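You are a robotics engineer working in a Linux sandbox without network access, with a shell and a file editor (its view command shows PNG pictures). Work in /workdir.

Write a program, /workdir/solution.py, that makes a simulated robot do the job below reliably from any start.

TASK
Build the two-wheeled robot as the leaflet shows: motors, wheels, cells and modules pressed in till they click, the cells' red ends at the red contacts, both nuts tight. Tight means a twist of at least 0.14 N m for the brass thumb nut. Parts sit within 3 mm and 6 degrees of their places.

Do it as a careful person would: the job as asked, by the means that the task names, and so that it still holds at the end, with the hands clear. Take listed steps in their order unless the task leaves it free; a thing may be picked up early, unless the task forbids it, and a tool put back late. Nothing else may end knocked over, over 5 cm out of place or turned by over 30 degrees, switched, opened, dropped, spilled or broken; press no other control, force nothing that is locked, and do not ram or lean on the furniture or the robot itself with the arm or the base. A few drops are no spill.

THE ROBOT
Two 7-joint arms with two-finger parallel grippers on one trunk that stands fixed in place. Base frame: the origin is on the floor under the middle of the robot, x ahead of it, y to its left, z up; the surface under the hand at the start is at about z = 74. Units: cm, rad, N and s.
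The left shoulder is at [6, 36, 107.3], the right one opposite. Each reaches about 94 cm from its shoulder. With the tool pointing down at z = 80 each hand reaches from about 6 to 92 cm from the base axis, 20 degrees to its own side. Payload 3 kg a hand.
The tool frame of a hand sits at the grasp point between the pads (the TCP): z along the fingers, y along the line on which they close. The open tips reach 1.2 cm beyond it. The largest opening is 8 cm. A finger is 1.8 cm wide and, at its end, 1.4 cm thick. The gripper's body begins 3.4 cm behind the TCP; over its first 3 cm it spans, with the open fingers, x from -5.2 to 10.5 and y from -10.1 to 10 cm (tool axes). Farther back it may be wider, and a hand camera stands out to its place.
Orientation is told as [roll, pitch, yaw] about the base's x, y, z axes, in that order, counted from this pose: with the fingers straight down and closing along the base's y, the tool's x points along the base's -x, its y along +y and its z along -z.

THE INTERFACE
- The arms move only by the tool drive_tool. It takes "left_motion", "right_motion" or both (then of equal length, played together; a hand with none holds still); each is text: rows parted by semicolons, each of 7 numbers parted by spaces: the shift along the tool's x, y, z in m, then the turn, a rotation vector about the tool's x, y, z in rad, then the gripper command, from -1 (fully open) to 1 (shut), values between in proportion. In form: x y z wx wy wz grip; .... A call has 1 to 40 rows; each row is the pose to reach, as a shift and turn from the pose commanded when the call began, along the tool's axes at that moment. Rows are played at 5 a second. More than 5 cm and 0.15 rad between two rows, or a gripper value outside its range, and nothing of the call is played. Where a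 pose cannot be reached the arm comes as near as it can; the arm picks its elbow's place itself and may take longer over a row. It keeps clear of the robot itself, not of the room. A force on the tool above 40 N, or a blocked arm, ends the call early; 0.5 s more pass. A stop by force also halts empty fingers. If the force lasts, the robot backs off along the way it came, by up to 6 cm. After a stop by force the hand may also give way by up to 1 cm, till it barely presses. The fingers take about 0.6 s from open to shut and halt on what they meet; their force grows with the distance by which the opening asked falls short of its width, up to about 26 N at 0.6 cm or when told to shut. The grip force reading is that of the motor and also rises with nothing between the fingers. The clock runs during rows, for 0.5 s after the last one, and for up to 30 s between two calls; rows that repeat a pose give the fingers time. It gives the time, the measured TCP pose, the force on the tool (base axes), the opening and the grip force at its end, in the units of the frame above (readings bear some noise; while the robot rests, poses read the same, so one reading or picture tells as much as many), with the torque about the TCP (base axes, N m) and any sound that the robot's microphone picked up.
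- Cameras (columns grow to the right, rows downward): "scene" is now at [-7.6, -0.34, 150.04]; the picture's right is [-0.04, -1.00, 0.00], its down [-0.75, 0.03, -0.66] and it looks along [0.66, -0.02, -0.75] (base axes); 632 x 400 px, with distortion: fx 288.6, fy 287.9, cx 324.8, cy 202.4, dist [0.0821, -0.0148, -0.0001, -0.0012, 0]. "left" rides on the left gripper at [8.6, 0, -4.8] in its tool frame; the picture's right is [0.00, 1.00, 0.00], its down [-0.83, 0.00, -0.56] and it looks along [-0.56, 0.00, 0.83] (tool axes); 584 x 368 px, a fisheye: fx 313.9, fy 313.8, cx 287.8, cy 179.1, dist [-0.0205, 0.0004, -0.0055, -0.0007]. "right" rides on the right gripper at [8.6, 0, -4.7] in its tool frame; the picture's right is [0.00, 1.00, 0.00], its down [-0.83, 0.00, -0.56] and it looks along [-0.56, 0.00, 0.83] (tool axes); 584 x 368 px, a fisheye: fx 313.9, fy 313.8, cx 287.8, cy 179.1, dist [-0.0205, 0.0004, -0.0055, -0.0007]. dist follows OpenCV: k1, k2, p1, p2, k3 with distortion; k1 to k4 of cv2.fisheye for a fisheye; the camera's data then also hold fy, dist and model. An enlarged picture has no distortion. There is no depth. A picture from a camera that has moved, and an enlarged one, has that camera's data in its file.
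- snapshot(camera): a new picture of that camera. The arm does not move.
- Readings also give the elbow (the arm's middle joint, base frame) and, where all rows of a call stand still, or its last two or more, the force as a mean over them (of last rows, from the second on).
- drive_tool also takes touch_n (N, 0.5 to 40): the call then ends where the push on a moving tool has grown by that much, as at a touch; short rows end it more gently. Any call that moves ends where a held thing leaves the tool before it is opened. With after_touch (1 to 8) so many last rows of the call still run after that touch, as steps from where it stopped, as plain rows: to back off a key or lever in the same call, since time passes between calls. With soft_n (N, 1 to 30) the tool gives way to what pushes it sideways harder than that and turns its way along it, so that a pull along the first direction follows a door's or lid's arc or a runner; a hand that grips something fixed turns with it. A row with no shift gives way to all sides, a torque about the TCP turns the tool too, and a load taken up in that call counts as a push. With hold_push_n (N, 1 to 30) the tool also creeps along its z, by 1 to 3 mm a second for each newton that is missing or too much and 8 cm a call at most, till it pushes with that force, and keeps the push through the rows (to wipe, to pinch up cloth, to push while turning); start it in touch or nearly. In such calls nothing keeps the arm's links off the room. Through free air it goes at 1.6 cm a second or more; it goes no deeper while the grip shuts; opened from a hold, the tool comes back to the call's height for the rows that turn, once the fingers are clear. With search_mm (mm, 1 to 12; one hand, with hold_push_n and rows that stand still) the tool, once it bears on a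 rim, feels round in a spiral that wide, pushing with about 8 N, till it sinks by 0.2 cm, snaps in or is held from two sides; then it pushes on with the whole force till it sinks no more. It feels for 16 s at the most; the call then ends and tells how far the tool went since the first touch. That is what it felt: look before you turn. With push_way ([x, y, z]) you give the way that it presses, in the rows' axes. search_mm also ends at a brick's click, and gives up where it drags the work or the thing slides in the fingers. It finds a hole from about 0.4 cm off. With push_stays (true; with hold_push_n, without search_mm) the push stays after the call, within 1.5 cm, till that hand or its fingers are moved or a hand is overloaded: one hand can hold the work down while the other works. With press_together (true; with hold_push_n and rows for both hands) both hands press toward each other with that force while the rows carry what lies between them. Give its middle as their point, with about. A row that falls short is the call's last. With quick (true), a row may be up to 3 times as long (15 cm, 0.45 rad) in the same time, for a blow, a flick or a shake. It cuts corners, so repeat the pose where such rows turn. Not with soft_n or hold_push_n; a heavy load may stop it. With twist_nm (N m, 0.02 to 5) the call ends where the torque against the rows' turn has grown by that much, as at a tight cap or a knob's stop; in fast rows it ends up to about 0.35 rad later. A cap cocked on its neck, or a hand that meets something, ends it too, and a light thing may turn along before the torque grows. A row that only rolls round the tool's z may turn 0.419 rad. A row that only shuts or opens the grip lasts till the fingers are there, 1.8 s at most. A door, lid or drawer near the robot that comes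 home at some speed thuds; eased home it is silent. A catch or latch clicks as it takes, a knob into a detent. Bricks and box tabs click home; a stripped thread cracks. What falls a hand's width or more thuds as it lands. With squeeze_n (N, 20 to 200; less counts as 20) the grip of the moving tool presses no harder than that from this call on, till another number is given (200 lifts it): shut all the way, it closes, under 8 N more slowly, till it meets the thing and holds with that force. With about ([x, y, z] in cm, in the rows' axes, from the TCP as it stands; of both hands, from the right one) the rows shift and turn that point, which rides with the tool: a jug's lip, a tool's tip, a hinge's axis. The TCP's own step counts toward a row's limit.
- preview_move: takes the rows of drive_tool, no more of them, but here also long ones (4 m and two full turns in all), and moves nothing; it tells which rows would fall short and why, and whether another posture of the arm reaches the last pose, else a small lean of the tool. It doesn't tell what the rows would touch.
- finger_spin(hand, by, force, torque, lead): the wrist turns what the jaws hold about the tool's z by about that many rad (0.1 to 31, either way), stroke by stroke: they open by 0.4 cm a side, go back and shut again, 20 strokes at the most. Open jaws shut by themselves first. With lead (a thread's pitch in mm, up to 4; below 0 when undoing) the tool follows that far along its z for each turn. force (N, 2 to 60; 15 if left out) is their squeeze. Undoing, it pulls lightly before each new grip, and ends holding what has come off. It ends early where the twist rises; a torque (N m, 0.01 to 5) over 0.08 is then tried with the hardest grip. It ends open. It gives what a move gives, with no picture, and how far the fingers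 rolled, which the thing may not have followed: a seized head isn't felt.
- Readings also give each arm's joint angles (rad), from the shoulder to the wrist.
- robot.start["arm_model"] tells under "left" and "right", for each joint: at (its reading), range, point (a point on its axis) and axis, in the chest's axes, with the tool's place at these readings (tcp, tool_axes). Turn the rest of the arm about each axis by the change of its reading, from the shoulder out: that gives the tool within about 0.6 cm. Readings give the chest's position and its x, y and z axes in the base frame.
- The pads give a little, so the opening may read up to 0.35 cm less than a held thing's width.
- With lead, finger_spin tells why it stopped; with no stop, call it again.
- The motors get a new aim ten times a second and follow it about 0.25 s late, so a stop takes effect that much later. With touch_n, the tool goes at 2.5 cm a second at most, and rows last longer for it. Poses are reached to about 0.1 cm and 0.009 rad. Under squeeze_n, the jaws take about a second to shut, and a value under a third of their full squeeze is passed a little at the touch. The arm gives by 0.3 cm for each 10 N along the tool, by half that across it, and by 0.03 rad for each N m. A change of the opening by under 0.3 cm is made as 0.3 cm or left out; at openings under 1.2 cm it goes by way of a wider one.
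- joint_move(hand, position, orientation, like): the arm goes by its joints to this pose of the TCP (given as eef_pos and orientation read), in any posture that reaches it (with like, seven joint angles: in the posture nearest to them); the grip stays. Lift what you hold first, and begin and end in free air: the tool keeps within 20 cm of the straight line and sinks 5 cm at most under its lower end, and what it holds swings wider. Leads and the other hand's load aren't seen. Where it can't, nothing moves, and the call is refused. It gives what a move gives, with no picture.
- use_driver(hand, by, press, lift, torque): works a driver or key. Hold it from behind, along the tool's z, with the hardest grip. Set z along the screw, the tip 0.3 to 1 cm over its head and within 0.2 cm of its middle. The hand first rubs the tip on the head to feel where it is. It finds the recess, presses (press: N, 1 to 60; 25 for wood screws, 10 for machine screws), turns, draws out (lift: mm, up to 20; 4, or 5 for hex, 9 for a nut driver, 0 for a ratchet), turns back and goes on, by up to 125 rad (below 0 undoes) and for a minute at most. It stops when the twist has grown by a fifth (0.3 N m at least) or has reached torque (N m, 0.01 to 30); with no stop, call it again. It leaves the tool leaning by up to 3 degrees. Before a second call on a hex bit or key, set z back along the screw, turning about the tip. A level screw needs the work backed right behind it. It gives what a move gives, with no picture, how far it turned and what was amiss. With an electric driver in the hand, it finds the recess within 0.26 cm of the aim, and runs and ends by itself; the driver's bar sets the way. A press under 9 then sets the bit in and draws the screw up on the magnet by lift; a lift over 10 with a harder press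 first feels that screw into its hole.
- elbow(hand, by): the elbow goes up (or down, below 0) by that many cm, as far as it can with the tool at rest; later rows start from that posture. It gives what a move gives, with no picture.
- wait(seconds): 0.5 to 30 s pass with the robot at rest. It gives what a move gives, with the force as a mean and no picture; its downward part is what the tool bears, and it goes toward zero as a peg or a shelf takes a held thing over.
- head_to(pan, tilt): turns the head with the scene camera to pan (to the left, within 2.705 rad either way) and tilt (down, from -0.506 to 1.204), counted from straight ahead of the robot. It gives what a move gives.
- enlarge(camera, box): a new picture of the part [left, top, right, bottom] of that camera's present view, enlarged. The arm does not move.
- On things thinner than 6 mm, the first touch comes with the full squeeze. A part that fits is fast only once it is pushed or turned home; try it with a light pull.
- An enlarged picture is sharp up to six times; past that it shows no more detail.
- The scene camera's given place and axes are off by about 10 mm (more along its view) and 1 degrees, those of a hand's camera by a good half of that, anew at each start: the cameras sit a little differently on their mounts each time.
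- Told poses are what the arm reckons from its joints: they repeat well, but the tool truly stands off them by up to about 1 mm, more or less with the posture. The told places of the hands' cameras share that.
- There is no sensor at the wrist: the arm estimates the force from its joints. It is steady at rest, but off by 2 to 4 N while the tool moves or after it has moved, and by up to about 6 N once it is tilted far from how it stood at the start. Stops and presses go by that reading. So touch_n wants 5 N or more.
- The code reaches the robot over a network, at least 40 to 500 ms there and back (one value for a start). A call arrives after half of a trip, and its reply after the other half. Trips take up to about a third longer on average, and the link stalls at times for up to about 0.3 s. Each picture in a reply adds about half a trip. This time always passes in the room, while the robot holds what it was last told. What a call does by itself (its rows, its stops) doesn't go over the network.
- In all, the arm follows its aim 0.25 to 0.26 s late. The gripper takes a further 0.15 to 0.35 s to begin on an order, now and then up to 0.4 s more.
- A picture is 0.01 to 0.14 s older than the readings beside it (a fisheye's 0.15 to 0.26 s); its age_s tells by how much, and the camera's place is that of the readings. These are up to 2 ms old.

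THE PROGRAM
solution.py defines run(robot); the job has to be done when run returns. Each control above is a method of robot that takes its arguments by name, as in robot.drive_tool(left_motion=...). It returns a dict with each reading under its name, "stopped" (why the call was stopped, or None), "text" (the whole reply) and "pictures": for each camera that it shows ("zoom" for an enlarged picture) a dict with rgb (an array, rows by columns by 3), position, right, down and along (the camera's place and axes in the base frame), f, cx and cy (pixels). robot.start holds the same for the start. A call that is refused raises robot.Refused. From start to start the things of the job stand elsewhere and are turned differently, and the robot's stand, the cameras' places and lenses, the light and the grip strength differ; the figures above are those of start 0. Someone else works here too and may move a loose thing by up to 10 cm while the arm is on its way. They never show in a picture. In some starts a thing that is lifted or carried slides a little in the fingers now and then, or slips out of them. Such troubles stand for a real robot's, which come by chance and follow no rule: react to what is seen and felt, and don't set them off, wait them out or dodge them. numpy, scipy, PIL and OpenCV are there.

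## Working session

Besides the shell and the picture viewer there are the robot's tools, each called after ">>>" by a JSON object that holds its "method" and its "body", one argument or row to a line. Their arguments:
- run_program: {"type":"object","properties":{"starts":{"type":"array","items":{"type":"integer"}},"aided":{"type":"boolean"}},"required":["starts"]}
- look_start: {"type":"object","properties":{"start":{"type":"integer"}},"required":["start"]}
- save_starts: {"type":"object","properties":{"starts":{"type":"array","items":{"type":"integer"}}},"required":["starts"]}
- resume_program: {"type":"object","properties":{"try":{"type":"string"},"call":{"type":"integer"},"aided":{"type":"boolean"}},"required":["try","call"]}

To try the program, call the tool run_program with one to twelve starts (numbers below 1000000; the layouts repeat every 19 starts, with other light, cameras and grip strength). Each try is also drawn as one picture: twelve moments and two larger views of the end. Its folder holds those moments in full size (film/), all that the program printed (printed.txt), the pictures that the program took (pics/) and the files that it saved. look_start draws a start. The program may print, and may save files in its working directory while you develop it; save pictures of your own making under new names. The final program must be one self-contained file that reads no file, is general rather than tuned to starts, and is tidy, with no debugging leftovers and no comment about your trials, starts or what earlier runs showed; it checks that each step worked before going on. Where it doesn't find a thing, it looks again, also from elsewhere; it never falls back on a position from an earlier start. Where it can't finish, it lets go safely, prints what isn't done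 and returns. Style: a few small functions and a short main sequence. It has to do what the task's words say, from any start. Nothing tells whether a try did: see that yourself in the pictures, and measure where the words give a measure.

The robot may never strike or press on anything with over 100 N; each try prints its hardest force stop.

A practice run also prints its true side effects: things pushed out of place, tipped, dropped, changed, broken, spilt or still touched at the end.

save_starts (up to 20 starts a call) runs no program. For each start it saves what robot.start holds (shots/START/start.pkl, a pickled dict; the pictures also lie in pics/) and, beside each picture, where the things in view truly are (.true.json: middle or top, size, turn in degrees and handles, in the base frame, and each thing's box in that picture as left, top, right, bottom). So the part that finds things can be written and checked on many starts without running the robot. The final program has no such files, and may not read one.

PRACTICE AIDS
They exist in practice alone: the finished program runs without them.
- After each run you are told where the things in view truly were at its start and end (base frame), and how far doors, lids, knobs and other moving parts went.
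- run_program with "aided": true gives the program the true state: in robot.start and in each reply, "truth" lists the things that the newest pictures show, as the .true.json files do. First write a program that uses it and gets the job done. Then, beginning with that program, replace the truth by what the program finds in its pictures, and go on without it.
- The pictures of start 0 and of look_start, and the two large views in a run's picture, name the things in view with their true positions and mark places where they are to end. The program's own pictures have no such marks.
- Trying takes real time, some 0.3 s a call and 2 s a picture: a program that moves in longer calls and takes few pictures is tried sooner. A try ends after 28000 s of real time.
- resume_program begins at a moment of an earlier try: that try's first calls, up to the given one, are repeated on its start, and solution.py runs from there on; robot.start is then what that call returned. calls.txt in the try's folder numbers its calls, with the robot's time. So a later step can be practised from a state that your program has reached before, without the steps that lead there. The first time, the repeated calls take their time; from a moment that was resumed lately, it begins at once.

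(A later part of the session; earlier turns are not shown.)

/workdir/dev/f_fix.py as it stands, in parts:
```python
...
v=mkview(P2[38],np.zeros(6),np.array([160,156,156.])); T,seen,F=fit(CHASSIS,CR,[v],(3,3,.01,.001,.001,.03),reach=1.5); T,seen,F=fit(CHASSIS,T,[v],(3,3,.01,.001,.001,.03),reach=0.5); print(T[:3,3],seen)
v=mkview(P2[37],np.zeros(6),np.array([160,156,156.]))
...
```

```bash
cd /workdir; cat dev/shapes.py; cat dev/kin.py; cat dev/lib0.py; cat dev/devfit.py; cat mont.py
```

```text
from vis import *

STUDS = (-4.8, 1.0)
HOLDERS = (3.3, 6.4)
BAY = (-1.8, 3.4)
SHAFT = (-2.1, 1.1)
PLUGS = {"driver": (4.3, 3.0, 0.675, 0.675), "screen": (4.3, -2.8, 0.475, 0.975), "buzzer": (-3.4, -3.2, 0.475, 0.475),
         "controller": (0.0, 0.0, 0.475, 2.175), "sensor": (-5.3, 0.0, 0.625, 1.275)}


def chassis_solids():
    yield slab("alu", (-8.6, 7.8), (-4.6, 4.6), (-0.3, 0), 0.5)
    yield from (turned("steel", 2, (x, 0, 0), (0, 0.29), (3.65, 0.29), (3.8, 0.17), sides=12) for x in STUDS)
    for s, mark, contact in ((1, "yellow", "black"), (-1, "blue", "red")):
        yield slab(mark, span(-6.6, 1.4), span(s * BAY[1], 1.4), 0, 0.3)
        yield from pocket("black", BAY[0], s * BAY[1], 3.295, 0.993, 0.2, 0.7, 0.1)
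        for x in HOLDERS:
            yield wall(contact, 0, span(x, 2.32), s * 3.305, s * 3.605, 1.5, 0.16)
            yield from (wall("black", 1, (s * 2.0, s * 3.305), x + d * 0.96, x + d * 1.16, 1.05, 0.1) for d in (-1, 1))


def deck_solids():
    yield from circuit_board("board", (-6.3, 6.1), (-4.4, 4.4), -0.25, 0, 0.4)
    yield slab("grey", span(-3.3, 0.8), span(2.9, 1.0), (0, 0.15))
    yield from (turned("bore", 2, (x, 0, 0), (0, 0.35), sides=16) for x in (-2.9, 2.9))
    for x, y, half_x, half_y in PLUGS.values():
        half_x, half_y = half_x + 0.035, half_y + 0.035
        yield from pocket("black", x, y, half_x, half_y, 0.2, 0.7, 0.1)[:3]
        yield from (wall("black", 1, (y + s * 0.25, y + s * (half_y + 0.2)), x + half_x, x + half_x + 0.2, 0.7, 0.1) for s in (-1, 1))
        yield slab("black", span(x, 2 * half_x), span(y, 2 * half_y), (0, 0.03))


def circuit_board(paint, xs, ys, bottom=0.8, top=0.96, corner=0.2):
    return slab("edge", xs, ys, (bottom, top - 0.003), corner), slab(paint, xs, ys, top - 0.003, corner)


def module(name, *solids):
    half_x, half_y = PLUGS[name][2:]
    return Shape(slab("black", (-half_x, half_x), (-half_y, half_y), (0, 0.8)),
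                 slab("black", (half_x, half_x + 0.14), (-0.16, 0.16), (0, 0.7)), *solids)


def motor(paint, side):
    corners = [slab(paint, (-3.25 + a, 0.55 - a), (-0.95 + b, 0.95 - b), (c, 2.2 - c))[1] for a, b, c in 0.09 * (1 - np.eye(3))]
    ring = [(y, 1.1 + s * np.sqrt(1.04 ** 2 - y * y)) for y in np.linspace(-0.9, 0.9, 9) for s in (-1, 1)]
    can = [(paint, np.array([(x, y, z) for x in xs for y, z in ring])) for paint, xs in (("steel", (0.55, 2.8)), ("black", (2.8, 3.25)))]
    shaft = turned("white", 1, (SHAFT[0], 0, SHAFT[1]), (side * 0.95, 0.27), (side * 2.15, 0.27), (side * 2.25, 0.17), sides=16)
    return Shape((paint, np.concatenate(corners)), *can, shaft)


ORIGIN = (0, 0, 0)
CHASSIS = Shape(*chassis_solids())
SHAPES = {
    "yellow motor": motor("yellow", 1),
    "blue motor": motor("blue", -1),
    "cell": Shape(turned("green", 1, ORIGIN, (-2.21, 0.912), (3.19, 0.912), (3.25, 0.85)),
                  turned("red", 1, ORIGIN, (-3.19, 0.85), (-3.13, 0.912), (-2.21, 0.912)),
                  turned("steel", 1, ORIGIN, (-3.25, 0.35), (-3.19, 0.35), sides=16), turned("steel", 1, ORIGIN, (3.25, 0.68))),
    "spacer": Shape(turned("alu", 2, ORIGIN, (0, 0.7), (2.8, 0.7)), turned("bore", 2, ORIGIN, (2.8, 0.35), sides=16)),
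    "deck": Shape(*deck_solids()),
    "nut": Shape(turned("brass", 2, ORIGIN, (0.68, 1.1), (1.58, 1.1)), turned("brass", 2, ORIGIN, (0, 0.755), (0.68, 0.755)),
                 turned("tarnish", 2, ORIGIN, (1.58, 0.34), sides=16)),
    "screen": module("screen", *circuit_board("navy", (-1.35, 1.35), (-1.35, 1.35)), slab("black", (-1.12, 0.645), (-1.29, 1.29), (0.96, 1.21)),
                     *(turned("gold", 2, (1.05, y, 0), (0.96, 0.16), sides=12) for y in (-1.1, 1.1))),
    "driver": module("driver", *circuit_board("red", (-1.2, 1.2), (-1.1, 1.1)), slab("steel", (-0.5, 0.9), (-0.7, 0.7), (0.96, 1.95)),
                     turned("gold", 2, (-0.87, 0.6, 0), (0.96, 0.2), (1.26, 0.2), sides=16)),
    "buzzer": module("buzzer", turned("black", 2, ORIGIN, (0.8, 0.8), (0.9, 0.9), (1.69, 0.9), (1.8, 0.785), sides=32),
                     slab("white", span(-0.6, 0.2), span(0, 0.5), 1.8), turned("steel", 2, ORIGIN, (1.8, 0.16), sides=12)),
    "sensor": module("sensor", slab("purple", (0.39, 0.55), (-2.25, 2.25), (0.8, 2.9)),
                     *(turned("steel", 0, (0, y, 1.9), (-0.65, 0.8), (0.39, 0.8)) for y in (-1.3, 1.3))),
    "controller": module("controller", *circuit_board("grey", (-1.4, 1.4), (-2.8, 2.8)), slab("white", (-0.84, 0.84), (0.02, 1.8), (0.96, 1.27)),
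                         slab("black", (-0.9, 0.9), (1.8, 2.8), (0.96, 1.0)), slab("white", (-0.41, 0.41), (-2.75, -2.03), (0.96, 1.26), 0.1),
                         *(slab("white", span(x, 0.3), span(-2.17, 0.4), (0.96, 1.08)) for x in (-0.9, 0.9))),
}
import numpy as np
from scipy.spatial.transform import Rotation as Rot
R0=np.diag([-1.,1,-1])
def rpy(r=0,p=0,y=0): return Rot.from_euler('xyz',[r,p,y]).as_matrix()@R0
def rotvec(w):
    return Rot.from_rotvec(w).as_matrix()
class Chain:
    def __init__(s,start,side):
        m=start['arm_model'][side]; A=np.array(start['chest axes']).T; o=np.array(start['chest position'])
        s.at=np.array(m['at']); s.lo,s.hi=np.array(m['range']).T
        s.pt=np.array(m['point'])@A.T+o; s.ax=np.array(m['axis'])@A.T; s.ax/=np.linalg.norm(s.ax,axis=1)[:,None]
        s.tcp=A@m['tcp']+o; s.R=A@np.array(m['tool_axes']).T
    def fk(s,q):
        Rs=rotvec(s.ax*(q-s.at)[:,None]); R=np.eye(3); t=np.zeros(3); P=[];X=[]
        for i in range(7):
            P.append(R@s.pt[i]+t); X.append(R@s.ax[i])
            t=t+R@(s.pt[i]-Rs[i]@s.pt[i]); R=R@Rs[i]
        return R@s.tcp+t,R@s.R,np.array(P),np.array(X)
    def ik(s,p,R,q,margin=0.05,it=60):
        q=np.array(q,float)
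        for _ in range(it):
            t,Q,P,X=s.fk(q)
            e=np.r_[(p-t)/30,Rot.from_matrix(R@Q.T).as_rotvec()]
            if np.linalg.norm(e)<1e-3: return q
            J=np.r_[np.cross(X,t-P).T/30,X.T]
            dq=J.T@np.linalg.solve(J@J.T+1e-3*np.eye(6),e)
            stuck=((q<=s.lo+margin)&(dq<0))|((q>=s.hi-margin)&(dq>0))
            if stuck.any():
                J[:,stuck]=0; dq=J.T@np.linalg.solve(J@J.T+1e-3*np.eye(6),e)
            q=np.clip(q+dq*min(1,0.4/np.abs(dq).max()),s.lo+margin,s.hi-margin)
        return None
import numpy as np, cv2, os, sys, time, pickle
sys.path.insert(0,'/workdir/dev')
from kin import *
def tool(yaw,pitch=0.,tilt=(0,0)):
    """pitch>0 turns the camera toward straight down"""
    return rotvec([tilt[0],tilt[1],0])@rpy(0,pitch,yaw)
class Arm:
    def __init__(s,robot,side):
        s.r=robot; s.side=side; s.last=robot.start; s.sync(); s.g=float(np.clip(1-2*robot.start[side+'_grip_width']/8,-1,1))
        s.chain=Chain(robot.start,side); s.sg=1 if side=='left' else -1
    def meas(s): return np.array(s.last[s.side+'_eef_pos'],float), rpy(*s.last[s.side+'_orientation'])
    def q(s): return np.array(s.last[s.side+'_joint angles'])
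    def sync(s): s.p,s.R=s.meas()
    def plan(s,p,R,step=4.,turn=0.14):
        D=s.R.T@R
        tw=2*np.arctan2(*Rot.from_matrix(D).as_quat()[2:]); tw=(tw+np.pi)%(2*np.pi)-np.pi
        sw=Rot.from_matrix(D@rotvec([0,0,-tw])).as_rotvec()
        for t in (tw,tw-np.sign(tw)*2*np.pi):
            n=int(max(1,np.ceil(np.linalg.norm(p-s.p)/step),np.ceil(np.hypot(t,np.linalg.norm(sw))/turn)))
            path=[(s.p+(p-s.p)*k/n,s.R@rotvec(sw*k/n)@rotvec([0,0,t*k/n])) for k in range(1,n+1)]
            q=s.q()
            for a,b in path:
                q=s.chain.ik(a,b,q,margin=0.08)
                if q is None: break
            else: return path
    def play(s,path,**kw):
        for i in range(0,len(path),20 if len(path)>22 else 40):
            part=path[i:i+(20 if len(path)>22 else 40)]
            t=';'.join(' '.join(f'{v:.6f}' for v in [*(s.R.T@(a-s.p)/100),*Rot.from_matrix(s.R.T@b).as_rotvec(),s.g]) for a,b in part)
            s.last=s.r.drive_tool(**{s.side+'_motion':t},**kw)
            s.p,s.R=part[-1]
            p,R=s.meas()
            extra=[l for l in s.last['text'].split('\n') if not l.startswith(('left','right','time','chest','head'))]
            if extra: print('   >>',extra)
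            if s.last['stopped'] or np.linalg.norm(p-s.p)>0.4 or Rot.from_matrix(R.T@s.R).magnitude()>0.025:
                s.sync(); return False
        return True
    def go(s,p=None,R=None,g=None,step=4.0,turn=0.14,hold=0,**kw):
        p=s.p if p is None else np.array(p,float); R=s.R if R is None else R
        if g is not None: s.g=g
        path=s.plan(p,R,step,turn)
        if path is None: print('no path',p); return False
        return s.play(path+[path[-1]]*hold,**kw)
    def show(s,tag=''):
        l=s.last;k=s.side
        print(tag,'t',l['time'],'cmd',np.round(s.p,2),'pos',l[k+'_eef_pos'],'ori',l[k+'_orientation'],'F',l[k+'_wrist_force'],'T',l[k+'_ft_torque'],'w',l[k+'_grip_width'],l[k+'_gripper_force'],'stop',l['stopped'])
    def cam(s):
        p,R=s.meas(); c=dict(s.r.start['pictures'][s.side]); 
        p0=np.array(s.r.start[s.side+'_eef_pos']); Q=R@rpy(*s.r.start[s.side+'_orientation']).T
        c['position']=p+Q@(c['position']-p0)
        for k in('right','down','along'): c[k]=Q@c[k]
        return c
    def zoom(s,pt,rad,name):
        c=s.cam(); u,v=project(c,pt); h=max(26,314*rad/np.linalg.norm(c['position']-pt))
        box=[int(max(0,u-h)),int(max(0,v-h)),int(min(584,u+h)),int(min(368,v+h))]
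        pic=s.r.enlarge(camera=s.side,box=box)['pictures']['zoom']
        pic['tool']=s.meas(); pic['side']=s.side; pic['name']=name; pic['w']=s.last[s.side+'_grip_width']; pic['q']=s.q()
        PICS.append(pic); return pic
PICS=[]
def project(pic,P):
    d=np.array(P,float)-pic['position']
    x,y,z=d@np.array(pic['right']),d@np.array(pic['down']),d@np.array(pic['along'])
    a,b=x/z,y/z; r=np.hypot(a,b)+1e-12
    k=pic.get('dist')
    if pic.get('model')=='fisheye':
        th=np.arctan(r); s=th*(1+k[0]*th**2+k[1]*th**4+k[2]*th**6+k[3]*th**8)/r
    elif k is not None: s=1+k[0]*r**2+k[1]*r**4
    else: s=1
    return np.array([pic['f']*a*s+pic['cx'],pic.get('fy',pic['f'])*b*s+pic['cy']])
HAND=np.array([[x,y,z] for x in(-3.5,3.5) for y in(-10.3,10.3) for z in(-3.4,-10)]+[[10.5,y,z] for y in(-2,2) for z in(-3.4,-8)]+[[0,y,1.2] for y in(-5,5)])
def view(A,P,rad,name,yaw,pitch,d=20,zmin=84,xmax=84):
    R=tool(yaw,pitch); P=np.array(P,float)
    for dd in np.arange(d,45,1.):
        p=P-R@np.array([-0.56,0,0.83])*dd-R@np.array([8.6,0,-4.7])
        H=p+HAND@R.T
        if H[:,2].min()>zmin and (H[:,0]-0.25*(H[:,2]-74)).max()<xmax: break
    else: print('no room',name,yaw,pitch); return
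    if A.plan(p,R) is None: print('no path',name,yaw,pitch); return
    if abs(Rot.from_matrix(A.R.T@R).magnitude())>0.8 and min(p[2],A.p[2])<92:
        mid=(p+A.p)/2; mid[2]=max(mid[2],92); mid[0]=min(mid[0],72)
        A.go(mid)
    if A.go(p,R,hold=2): return A.zoom(P,rad,name)
    A.show('short '+name)
import pickle,sys
from vis import *
np.set_printoptions(precision=3,suppress=True,linewidth=200)
sys.path.insert(0,'/workdir')
from mont import mont
def told(p): return pose(p['position'],np.linalg.svd(np.array([p['right'],p['down'],p['along']]).T)[0]@np.linalg.svd(np.array([p['right'],p['down'],p['along']]).T)[2])
def mkview(p,cal,white): return View(p,told(p)@pose(cal[:3],cal[3:]),white)
def overlay(v,things,others=(),crop=None,size=584,flip=True,gam=0.7):
    img=(255*np.clip(v.rgb/1.35,0,1)**gam).astype('uint8')[:,:,::-1].copy()
    lo,hi=np.zeros(2),v.size.astype(float)
    if crop:
        px=v.project(carry(things[0][1],things[0][0].points)); c=(px.min(0)+px.max(0))/2; h=(px.max(0)-px.min(0)).max()*0.5*crop
        lo,hi=c-h,c+h
    s=size/(hi-lo).max()
    img=cv2.warpAffine(img,np.array([[s,0,-s*lo[0]],[0,s,-s*lo[1]]]),(size,int(round((hi-lo)[1]*s))),flags=cv2.INTER_CUBIC)
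    for k,(sh,T) in enumerate(things):
        m=outline(v,sh,T,list(others)+things[:k]+things[k+1:],1500)
        if len(m['places'])==0: continue
        f=find_edges(v,T,m,5); _,w,_=edge_terms(v,T,m,f,1.0)
        for p,ww in zip((v.project(carry(T,m['places']))-lo)*s,w):
            cv2.circle(img,(int(p[0]*16),int(p[1]*16)),12,(0,255,0) if ww>0.45 else (255,0,255),-1,cv2.LINE_AA,4)
    return img[::-1,::-1].copy() if flip else img
def parfit(fn,par,groups,fixed=(),vs=(0.05,0.002),ps=None,sched=(0.25,0.2,0.12,0.08,0.05,0.03,0,0),psig=0.15,others=()):
    """groups: list of [T, views, slack]; fits params, the poses, and a small correction for each view"""
    names=[k for k in par if k not in fixed]; par=dict(par); par0=dict(par)
    views=[(g,v) for g,G in enumerate(groups) for v in G[1]]
    T0=[G[0].copy() for G in groups]; corr=np.zeros((len(views),6)); n=len(names); N=n+6*len(groups)+6*len(views)
    pts=lambda p: np.concatenate([s[1] for s in fn(**p)])
    for width in sched:
        sh=Shape(*fn(**par)); dV=np.array([(pts({**par,k:par[k]+1e-4})-sh.points)/1e-4 for k in names]).reshape(n,len(sh.points),3)
        S=[]
        for j,(g,v) in enumerate(views):
            T=nudged(groups[g][0],corr[j]); m=outline(v,sh,T,others,1500); px=max(5,width*v.f/np.linalg.norm(T[:3,3]-v.eye))
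            S.append((m,find_edges(v,T,m,px),px) if len(m['places'])>5 else None)
        for share in (0.5,0.35,0.25,0.2):
            V=pts(par); H=np.zeros((N,N)); b=np.zeros(N); W=[]
            H[range(n),range(n)]=1/psig**2; b[:n]=[(par0[k]-par[k])/psig**2 for k in names]
            for g,G in enumerate(groups):
                i=np.arange(n+6*g,n+6*g+6); H[i,i]+=1/np.square(G[2]); b[i]+=offset(G[0],T0[g])/np.square(G[2])
            for j,(g,v) in enumerate(views):
                i=np.arange(6)+n+6*len(groups)+6*j; sg=np.repeat(vs,3); H[i,i]+=1/sg**2; b[i]-=corr[j]/sg**2
                if S[j] is None: W.append(0); continue
                m,f,px=S[j]; e=sh.ends[m['edge']]; l=m['share'][:,None]
                m['places']=V[e[:,0]]*(1-l)+V[e[:,1]]*l; T=nudged(groups[g][0],corr[j])
                miss,w,ch=edge_terms(v,T,m,f,share*px); W.append(w.mean())
                J=np.zeros((len(w),N)); J[:,:n]=np.einsum('kni,ni->nk',dV[:,e[:,0]]*(1-l)+dV[:,e[:,1]]*l,ch[:,:3]@T[:3,:3]); J[:,n+6*g:n+6*g+6]=ch; J[:,i]=ch
                w=w*min(1,100/len(w))/(0.2*px)**2; H+=J.T@(w[:,None]*J); b+=J.T@(w*miss)
            d=np.linalg.solve(H,b)*1.2
            for k,x in zip(names,d): par[k]+=x
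            for g,G in enumerate(groups): G[0]=nudged(G[0],d[n+6*g:n+6*g+6])
            corr+=d[n+6*len(groups):].reshape(-1,6)
    sd=np.sqrt(np.diag(np.linalg.inv(H)))
    print(', '.join(f'{k}={par[k]:.3f}'+('?' if sd[i]>0.03 else '') for i,k in enumerate(names)))
    print('seen',np.round(W,2)); 
    for G in groups: print('pose',G[0][:3,3],np.degrees(turn_of(G[0])))
    return par,[(v,nudged(groups[g][0],corr[j])) for j,(g,v) in enumerate(views)],corr
import sys, cv2, numpy as np
def mont(files,out,cols=2,scale=1.0):
    ims=[cv2.imread(f) if isinstance(f,str) else f for f in files]
    ims=[cv2.resize(i,None,fx=scale,fy=scale,interpolation=cv2.INTER_CUBIC if scale>1 else cv2.INTER_AREA) for i in ims]
    h=max(i.shape[0] for i in ims); w=max(i.shape[1] for i in ims)
    rows=(len(ims)+cols-1)//cols
    M=np.zeros((rows*h,cols*w,3),np.uint8)
    for k,i in enumerate(ims):
        M[k//cols*h:k//cols*h+i.shape[0],k%cols*w:k%cols*w+i.shape[1]]=i
    cv2.imwrite(out,M)
if __name__=='__main__':
    mont(sys.argv[4:],sys.argv[1],int(sys.argv[2]),float(sys.argv[3]))
```

View /workdir/start0/pics/000_scene.png

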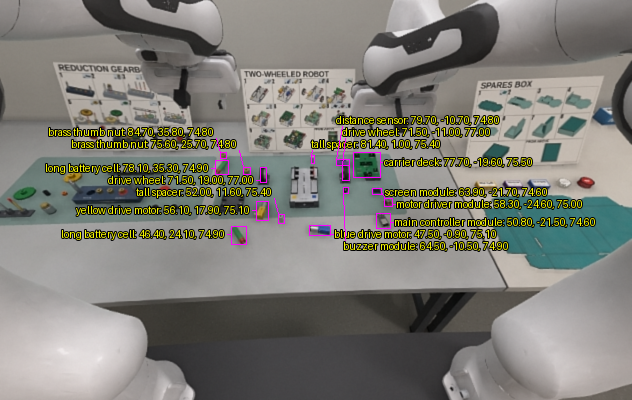

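```bash
cd /workdir; ls v | head -80; ls runs; ls shots/0 shots/0/pics; cat shots/0/pics/*scene.true.json | head -c 3000; cat dev/t.py; cat dev/f_cal.py
```

```text
a.png
b.png
001_start0
003_start0
004_start0
005_start0
006_start0
shots/0:
pics
start.pkl

shots/0/pics:
000_left.json
000_left.png
000_left.true.json
000_right.json
000_right.png
000_right.true.json
000_scene.json
000_scene.png
000_scene.true.json
{"time_s": 0.0, "things": [{"name": "tall spacer", "centre": [81.4, 1.0, 75.4], "size": [1.4, 1.4, 2.8], "yaw": 143.0, "tilt": 0, "foot_top_z": [74.0, 76.8], "box": [311, 155, 314, 163]}, {"name": "tall spacer", "centre": [52.0, 11.6, 75.4], "size": [1.4, 1.4, 2.8], "yaw": -16.0, "tilt": 0, "foot_top_z": [74.0, 76.8], "box": [278, 214, 284, 223]}, {"name": "carrier deck", "centre": [77.7, -19.6, 75.5], "size": [8.8, 12.4, 0.9], "yaw": -90.0, "tilt": 7, "foot_top_z": [74.3, 76.7], "box": [353, 152, 380, 177]}, {"name": "yellow drive motor", "centre": [56.1, 17.9, 75.1], "size": [1.9, 6.5, 2.2], "yaw": -102.0, "tilt": 0, "foot_top_z": [74.0, 76.2], "box": [256, 201, 268, 220]}, {"name": "drive wheel", "centre": [71.5, 19.0, 77.0], "size": [5.4, 5.4, 1.6], "yaw": 90.0, "tilt": 90, "foot_top_z": [74.3, 79.7], "box": [260, 167, 266, 182]}, {"name": "blue drive motor", "centre": [47.5, -0.9, 75.1], "size": [1.9, 6.5, 2.2], "yaw": -11.0, "tilt": 0, "foot_top_z": [74.0, 76.2], "box": [309, 225, 330, 235]}, {"name": "drive wheel", "centre": [71.5, -11.0, 77.0], "size": [5.4, 5.4, 1.6], "yaw": 90.0, "tilt": 90, "foot_top_z": [74.3, 79.7], "box": [342, 165, 349, 180]}, {"name": "long battery cell", "centre": [46.4, 24.1, 74.9], "size": [6.5, 1.8, 1.8], "yaw": -146.0, "tilt": 0, "foot_top_z": [74.0, 75.8], "box": [231, 226, 246, 244]}, {"name": "long battery cell", "centre":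 [78.1, 35.3, 74.9], "size": [6.5, 1.8, 1.8], "yaw": 161.0, "tilt": 0, "foot_top_z": [74.0, 75.8], "box": [215, 160, 228, 174]}, {"name": "brass thumb nut", "centre": [75.6, 25.7, 74.8], "size": [2.2, 2.2, 1.6], "yaw": -127.0, "tilt": 0, "foot_top_z": [74.0, 75.6], "box": [243, 167, 250, 174]}, {"name": "brass thumb nut", "centre": [84.7, 35.8, 74.8], "size": [2.2, 2.2, 1.6], "yaw": 134.0, "tilt": 0, "foot_top_z": [74.0, 75.6], "box": [220, 152, 226, 158]}, {"name": "buzzer module", "centre": [64.5, -10.5, 74.9], "size": [1.8, 1.8, 1.8], "yaw": -103.0, "tilt": 0, "foot_top_z": [74.0, 75.8], "box": [343, 187, 348, 193]}, {"name": "main controller module", "centre": [50.8, -21.5, 74.6], "size": [5.6, 2.8, 1.3], "yaw": 14.0, "tilt": 0, "foot_top_z": [74.0, 75.3], "box": [376, 213, 390, 228]}, {"name": "motor driver module", "centre": [58.3, -24.6, 75.0], "size": [2.2, 2.4, 2.0], "yaw": -61.0, "tilt": 0, "foot_top_z": [74.0, 76.0], "box": [384, 198, 392, 206]}, {"name": "screen module", "centre": [63.9, -21.7, 74.6], "size": [2.7, 2.7, 1.2], "yaw": -90.0, "tilt": 0, "foot_top_z": [74.0, 75.2], "box": [372, 188, 381, 194]}, {"name": "distance sensor", "centre": [79.7, -10.7, 74.8], "size": [4.5, 1.5, 2.9], "yaw": -103.0, "tilt": 90, "foot_top_z": [74.0, 75.5], "box": [336, 159, 349, 165]}]}def run(robot):
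    R=Arm(robot,'right'); L=Arm(robot,'left')
    R.go([45,-45,110])
    C=[66.5,4,77.5]
    for yaw,pitch in [(0,0.2),(-1.5,-0.3),(-2.3,0),(0.9,-0.2)]:
        view(L,C,9.5,'chassis',yaw,pitch,d=24,zmin=85)
    for yaw,pitch in [(0,-0.45),(-1.5,-0.4),(-3,-0.3),(0,0.4),(1.4,-0.4)]:
        if view(L,[53,20,75],11,'group',yaw,pitch,d=20,zmin=82) is None: continue
        for P,r,n in [([56.1,17.9,75.1],4,'yellow'),([46.4,24.1,74.9],4,'cell'),([52,11.6,75.4],2,'spacer'),([60,28.5,75],6,'tray')]:
            u,v=project(L.cam(),P)
            if 30<u<550 and 20<v<340: L.zoom(np.array(P),r,n)
    for yaw,pitch in [(1.0,-0.5),(0,-0.5),(-0.3,0.2)]:
        view(L,[75.6,25.7,74.8],2,'nut',yaw,pitch,d=18,zmin=83)
    # the fingers, from their own camera and from the other hand
    L.go([50,20,100],tool(0)); L.go([45,8,88],tool(0),hold=2)
    for g in (-1,0,1):
        L.go(g=g,hold=4); L.show('g')
        L.zoom(L.p,5.5 if g<0 else 3.5,'own')
    R.go([45,-30,100],tool(1.57,-0.9)); R.go([45,-14,91],tool(1.57,-0.95),hold=2); R.show()
    R.zoom(L.p+[-2,0,5],12,'hand')
    L.go(R=tool(-1.57),g=0,hold=3); L.show(); R.zoom(L.p+[0,0,5],12,'hand'); R.zoom(L.p+[0,0,1.5],4.5,'hand')
    # small steps
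    for k in range(12):
        L.go(L.p+[0.03*(1 if k<6 else -1),0.03*(1 if k<6 else -1),0],hold=1); L.show('step')
    L.go([35,45,110],tool(0)); R.go([35,-30,105],tool(0)); R.go([35,-45,110])
    robot.head_to(pan=0,tilt=0.85)
    for b in ([180,130,450,300],[210,140,320,210],[220,50,400,170]):
        PICS.append(robot.enlarge(camera='scene',box=b)['pictures']['zoom']); PICS[-1].update(name='scene',side='scene')
    robot.snapshot(camera='scene')
    pickle.dump(PICS,open('pics.pkl','wb'))
from f_chassis import *
P2=pickle.load(open('cap2.pkl','rb'))
par=defaults(chassis); par.update(L=7.8,sx=-6.6,bx=-1.8,bhx=3.295,bhy=0.993,px=1.0,c0=3.3,c1=6.4,ei=3.305,eo=3.605,eh=1.5,ew=1.16,eb=0.16,si=0.96,so=1.16,sh=1.05,sr=0.29,pw=0.3)
S=chassis(**par); S[0]=slab('alu',(-8.6,7.8),(-4.6,4.6),(-0.3,0),0.5); sh=Shape(*S)
import time
for P,idx,c0,nm in((P1,range(0,21,3),cal,'R'),(P2,range(4),np.zeros(6),'L')):
    sights=[]
    for i in idx:
        v=mkview(P[i],c0,white); t=time.time()
        T,seen,F=fit(sh,pose((66.5,4,77.05)),[v],(1,1,1,.02,.02,.02),reach=0.9)
        T,seen,F=fit(sh,T,[v],(1,1,1,.02,.02,.02),reach=0.2)
        print(i,T[:3,3],np.degrees(turn_of(T)),round(seen,2),np.sqrt(np.diag(np.linalg.inv(F)))*[1,1,1,57,57,57],round(time.time()-t,2))
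        sights.append((told(P[i]),inv(v.T)@T,F))
    M,T,r=solve_mount(sights); print(M[:3,3],np.degrees(turn_of(M)),T[:3,3],np.degrees(yaw_of(T)),r)
    np.save(f'cal{nm}.npy',np.r_[M[:3,3],turn_of(M)])
def ortho(v,T,half,size=500):
    g=np.linspace(half,-half,size); X=np.stack([*np.meshgrid(g,g,indexing='ij'),np.zeros((size,size))],-1)
    img=(255*np.clip(v.colours(v.project(carry(T,X)),0.4)/1.35,0,1)**0.6).astype('uint8')[:,:,::-1].copy()
    st=1 if half>3.5 else 0.5
    for k in np.arange(-int(half),half,st):
        p=int(round((half-k)/2/half*(size-1))); o=img.copy(); o[p,:]=o[:,p]=(0,0,255) if k==0 else (255,255,0); img=cv2.addWeighted(img,0.6,o,0.4,0)
        if k==int(k): cv2.putText(img,f'{k:g}',(0,p),0,0.45,(0,0,255)); cv2.putText(img,f'{k:g}',(p,size-3),0,0.45,(0,0,255))
    return img
cal=np.load('calR.npy'); Z=lambda x,y,z,yaw:pose((x,y,z),(0,0,np.radians(yaw)))
V=lambda i:mkview(P1[i],cal,white)
mont([ortho(V(45),Z(58.3,-24.6,74.96,29),1.6),ortho(V(44),Z(50.8,-21.5,74.96,104),3.1),ortho(V(46),Z(63.9,-21.7,74.96,0),1.6),
      ortho(V(29),Z(79.7,-10.7,75.4,-13),2.6),ortho(V(59),Z(47.5,-.9,76.2,79),3.6),ortho(V(22),pose((77.85,-19.6,75.26),(0,-0.122,0)),6.6)],'../v/a.png',3,1)
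```

```bash
cd /workdir; cat dev/f_fix.py; cat dev/f_fix2.py; python -c "
import pickle
for n in ('cap1','cap2'):
    P=pickle.load(open(f'dev/{n}.pkl','rb')); print(n,[(i,p['name']) for i,p in enumerate(P)])
s=pickle.load(open('shots/0/start.pkl','rb')); print(s.keys()); print({k:(v if k!='rgb' else v.shape) for k,v in s['pictures']['left'].items()}); print(s['arm_model']['left'])
"
```

```text
from f_parts import *
from shapes import CHASSIS,SHAPES
CR=pose((66.485,4.012,77.037),(0,0,np.radians(-0.04))); CL=pose((66.395,3.992,77.19),(0,0,np.radians(0.2)))
def wheel(r=2.69,w=0.8,c=0.2,hr=1.95,by=0.85,rr=0.43,bo=0.32,iy=0.85,hy=0.75,bx=2.7,bw=2.0,bz=-2.7,hx=2.4,ry=0.85,t=0.2,h=1.3):
    o=(0,0,0)
    return [turned('black',1,o,(-hy,r-c),(-w+c,r),(w-c,r),(hy,r-c),sides=48),turned('hub',1,o,(-hy,hr),sides=48),turned('hub',1,o,(hy,hr),sides=48),turned('red',1,o,(-by,rr)),turned('bore',1,o,(iy,bo)),
      slab('jig',(-bx,bx),(-bw,bw),(-3,bz),0.3)]+[(p,q+[0,0,-3]) for p,q in pocket('jig',0,0,hx,ry,t,h,0.05)]
G=[[Z(71.5,-11,77,0),R(26,28,30,25),(1,1,0.1,.02,.001,.03)],[Z(71.5,19,77,180),R(9,10,11),(1,1,0.1,.02,.001,.03)]]
par,RR,_=parfit(wheel,defaults(wheel),G); sh=Shape(*wheel(**par))
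ims=[overlay(RR[i][0],[(sh,RR[i][1])],size=380,crop=1.15) for i in (0,1,2,5)]
def ortho(v,T,xs,ys,s=12):
    gx=np.arange(xs[1],xs[0],-1/s); gy=np.arange(ys[1],ys[0],-1/s); X=np.stack([*np.meshgrid(gx,gy,indexing='ij'),np.zeros((len(gx),len(gy)))],-1)
    img=(255*np.clip(v.colours(v.project(carry(T,X)),0.4)/1.35,0,1)**0.8).astype('uint8')[:,:,::-1].copy()
    for k in range(-60,60,5):
        o=img.copy(); p=int((xs[1]-k)*s); q=int((ys[1]-k)*s)
        if 0<=p<len(gx): o[p,:]=(0,255,255); cv2.putText(img,str(k),(0,p),0,0.45,(0,0,255))
        if 0<=q<len(gy): o[:,q]=(0,255,255); cv2.putText(img,str(k),(q,len(gx)-3),0,0.45,(0,0,255))
        img=cv2.addWeighted(img,0.7,o,0.3,0)
    return img
v=mkview(P2[38],np.zeros(6),np.array([160,156,156.])); T,seen,F=fit(CHASSIS,CR,[v],(3,3,.01,.001,.001,.03),reach=1.5); T,seen,F=fit(CHASSIS,T,[v],(3,3,.01,.001,.001,.03),reach=0.5); print(T[:3,3],seen)
v=mkview(P2[37],np.zeros(6),np.array([160,156,156.]))
big=ortho(v,T@pose((0,0,-3)),(-22,26),(-50,45),16)
mont(ims,'../v/b.png',4,1); b=cv2.imread('../v/b.png'); cv2.imwrite('../v/a.png',np.vstack([b,big[:,:1520]]))
# leaflet corners and hand corners from picture rays
def ray(v,u,w,off,s=0.9): return v.rays(np.array([583.5-(u-off[0])/s,583.5-(w-off[1])/s]))
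for i,off,pts,y in((34,(0,526),dict(camlow=(150,837),camout=(113,793),camtop=(149,768),camin=(182,814),boxlo=(409,836),boxhi=(409,768),tip=(312,940),bodyR=(356,815),bodyL=(273,815),wristR=(391,725),wristL=(234,725),link5=(102,650),link5b=(195,752)),None),
   (35,(526,526),dict(boxL=(757,817),boxR=(823,817),bodyL=(603,835),bodyR=(976,835),bodybot=(960,856),pilot=(957,670)),None),(36,(1052,526),dict(tipout=(1124,956),tipin=(1208,956),padtop=(1208,858),knee=(1060,740),kneein=(1147,765),top=(1060,693),black=(1151,956)),None)):
    v=mkview(P2[i],cR,white)
    for k,(u,w) in pts.items():
        d=ray(v,u,w,off); dy={'boxlo':-1.3,'boxhi':-1.3,'bodyR':-9,'bodyL':-9,'boxL':-5.2,'boxR':-5.2}.get(k,0) if i==34 else (-5.2 if k.startswith('box') else -0.9 if i==36 else -1)
        X=v.eye+d*(8+dy-v.eye[1])/d[1]; print(i,k,np.round([45-X[0],88-X[2]],1),end='; ')
    print()
from f_parts import *
from shapes import *
CR=pose((66.485,4.012,77.037),(0,0,np.radians(-0.04))); CL=pose((66.395,3.992,77.19),(0,0,np.radians(0.2)))
def jig(xf=-8.63,xr=7.83,yi=4.63,t=0.35,h=0.4,lx=1.6,ly=1.8,b=0.1):
    S=[]
    for s in(-1,1):
        for x,d in((xf,-1),(xr,1)):
            S+=[slab('jig',(x-d*lx,x+d*t),(s*yi,s*(yi+t)),(-3,h)),slab('jig',(x,x+d*t),(s*(yi-ly),s*(yi+t)),(-3,h))]
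    return S
G=[[CR.copy(),R(0,1,2,3,6,9,10,11,12,15,18),(.001,.001,.001,1e-4,1e-4,1e-4)]]
par,RR,_=parfit(jig,defaults(jig),G,vs=(0.02,0.001),others=[(CHASSIS,CR)],psig=0.3); sh=Shape(*jig(**par))
ims=[overlay(RR[i][0],[(sh,RR[i][1])],others=[(CHASSIS,CR)],size=380) for i in (5,10)]
def tray(X=3.6,Y=3.9,c=2.3,hx=0.97,t=0.2,y0=2.0,y1=3.35,h=1.3,bh=0.3):
    S=[slab('jig',(-X,X),(-Y,Y),(0,bh),0.3)]
    for s in(-1,1):
        for x in(-c,c):
            S+=[slab('jig',span(x,2*(hx+t)),(s*y1,s*(y1+t)),(bh,h))]+[slab('jig',(x+d*hx,x+d*(hx+t)),(s*y0,s*y1),(bh,h)) for d in(-1,1)]
    return S
G=[[CL@pose((-6.5,24.5,-3.05)),L(8,13,18,23,28),(.3,.3,.1,1e-3,1e-3,1e-2)]]
par,RR,_=parfit(tray,defaults(tray),G,psig=0.3); sh=Shape(*tray(**par)); print(inv(CL)@G[0][0][:,3])
ims+=[overlay(RR[i][0],[(sh,RR[i][1])],size=380,crop=1.1) for i in (4,)]
def stand(X=5.6,Y=2.9,c=4.2,w=0.5,h=1.25,bh=0.3,ry=2.9):
    return [slab('jig',(-X,X),(-Y,Y),(0,bh),0.3)]+[slab('jig',span(s*c,2*w),(-ry,ry),(bh,h)) for s in(-1,1)]
D=pose((77.897,-19.582,75.255),np.radians([-0.137,-6.896,-0.213]))
G=[[CR@pose((8.5,-25.5,-3.05)),R(21,22,23,24,25),(.5,.5,.05,1e-3,1e-3,1e-2)]]
par,RR,_=parfit(stand,defaults(stand),G,psig=0.5,others=[(SHAPES['deck'],D)],sched=(.6,.5,.4,.3,.2,.1,.05,0)); sh=Shape(*stand(**par)); print(inv(CR)@G[0][0][:,3])
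ims+=[overlay(RR[i][0],[(sh,RR[i][1])],others=[(SHAPES['deck'],D)],size=380,crop=1.1) for i in (4,)]
mont(ims,'../v/a.png',4,1)
# mat, from the hand cameras' start pictures is too coarse: use the scene enlargement with the camera fitted on chassis + racks
for P,c,nm in((P1,cR,'R'),(P2,cL,'L')):
    out=[]
    for i in range(0,min(len(P),34),2):
        v=mkview(P[i],c,np.ones(3)); px=np.stack(np.meshgrid(np.arange(5,580,8.),np.arange(5,580,8.)),-1).reshape(-1,2); col=v.rgb[px[:,1].astype(int),px[:,0].astype(int)]
        t=tint(col/white); m=(t[:,1]<-0.08)&(t[:,1]>-0.25)&(t[:,0]>-0.8)
        if m.sum()>300: out.append(np.percentile(col[m],75,axis=0).astype(int).tolist())
    print(nm,out)
cap1 [(0, 'chassis'), (1, 'chassis'), (2, 'chassis'), (3, 'chassis'), (4, 'chassis'), (5, 'chassis'), (6, 'chassis'), (7, 'chassis'), (8, 'chassis'), (9, 'chassis'), (10, 'chassis'), (11, 'chassis'), (12, 'chassis'), (13, 'chassis'), (14, 'chassis'), (15, 'chassis'), (16, 'chassis'), (17, 'chassis'), (18, 'chassis'), (19, 'chassis'), (20, 'chassis'), (21, 'deck'), (22, 'deck'), (23, 'deck'), (24, 'deck'), (25, 'deck'), (26, 'wheel'), (27, 'sensor'), (28, 'wheel'), (29, 'sensor'), (30, 'wheel'), (31, 'sensor'), (32, 'group'), (33, 'buzzer module'), (34, 'main controller module'), (35, 'motor driver module'), (36, 'screen module'), (37, 'group'), (38, 'buzzer module'), (39, 'main controller module'), (40, 'motor driver module'), (41, 'screen module'), (42, 'group'), (43, 'buzzer module'), (44, 'main controller module'), (45, 'motor driver module'), (46, 'screen module'), (47, 'group'), (48, 'buzzer module'), (49, 'main controller module'), (50, 'motor driver module'), (51, 'screen module'), (52, 'group'), (53, 'buzzer module'), (54, 'main controller module'), (55, 'motor driver module'),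 (56, 'screen module'), (57, 'blue'), (58, 'blue'), (59, 'blue'), (60, 'blue'), (61, 'blue')]
cap2 [(0, 'chassis'), (1, 'chassis'), (2, 'chassis'), (3, 'chassis'), (4, 'group'), (5, 'yellow'), (6, 'cell'), (7, 'spacer'), (8, 'tray'), (9, 'group'), (10, 'yellow'), (11, 'cell'), (12, 'spacer'), (13, 'tray'), (14, 'group'), (15, 'yellow'), (16, 'cell'), (17, 'spacer'), (18, 'tray'), (19, 'group'), (20, 'yellow'), (21, 'cell'), (22, 'spacer'), (23, 'tray'), (24, 'group'), (25, 'yellow'), (26, 'cell'), (27, 'spacer'), (28, 'tray'), (29, 'nut'), (30, 'nut'), (31, 'own'), (32, 'own'), (33, 'own'), (34, 'hand'), (35, 'hand'), (36, 'hand'), (37, 'scene'), (38, 'scene'), (39, 'scene')]
dict_keys(['stopped', 'text', 'time', 'left_eef_pos', 'left_orientation', 'left_wrist_force', 'left_ft_torque', 'left_grip_width', 'left_gripper_force', 'left_joint angles', 'left_elbow', 'right_eef_pos', 'right_orientation', 'right_wrist_force', 'right_ft_torque', 'right_grip_width', 'right_gripper_force', 'right_joint angles', 'right_elbow', 'chest position', 'chest axes', 'head pan, tilt', 'pictures', 'arm_model'])
{'position': array([ 53.43,  27.85, 114.67]), 'right': array([-0.0022,  1.    , -0.0015]), 'down': array([0.8273, 0.0027, 0.5618]), 'along': array([ 5.618e-01,  1.000e-04, -8.273e-01]), 'f': 313.9, 'cx': 287.8, 'cy': 179.1, 'fy': 313.8, 'dist': array([-0.0205,  0.0004, -0.0055, -0.0007]), 'model': 'fisheye', 'age_s': 0.197, 'rgb': (368, 584, 3)}
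{'at': [0.07837, 0.03578, 0.06545, 1.95145, -0.00192, 1.15471, 0.14661], 'range': [[-2.86234, 2.86234], [-1.72788, 1.72788], [-2.86234, 2.86234], [0.10472, 3.03687], [-2.86234, 2.86234], [-0.57596, 3.12414], [-3.64774, 2.07694]], 'point': [[6.0, 36.0, 0.0], [6.0, 36.0, 0.0], [7.13, 35.91, 31.58], [15.29, 34.73, 31.28], [53.34, 29.2, 23.3], [53.34, 29.2, 23.3], [62.05, 27.93, 12.59]], 'axis': [[0.0, 0.0, -1.0], [0.0783, 0.9969, 0.0], [-0.0357, 0.0028, -0.9994], [0.1433, 0.9897, -0.0023], [-0.905, 0.132, 0.4045], [0.144, 0.9896, -0.0006], [0.0005, 0.0005, 1.0]], 'slides': [False, False, False, False, False, False, False], 'tcp': [62.04, 27.92, 2.59], 'tool_axes': [[-1.0, -0.0021, 0.0005], [-0.0021, 1.0, -0.0005], [-0.0005, -0.0005, -1.0]]}
```

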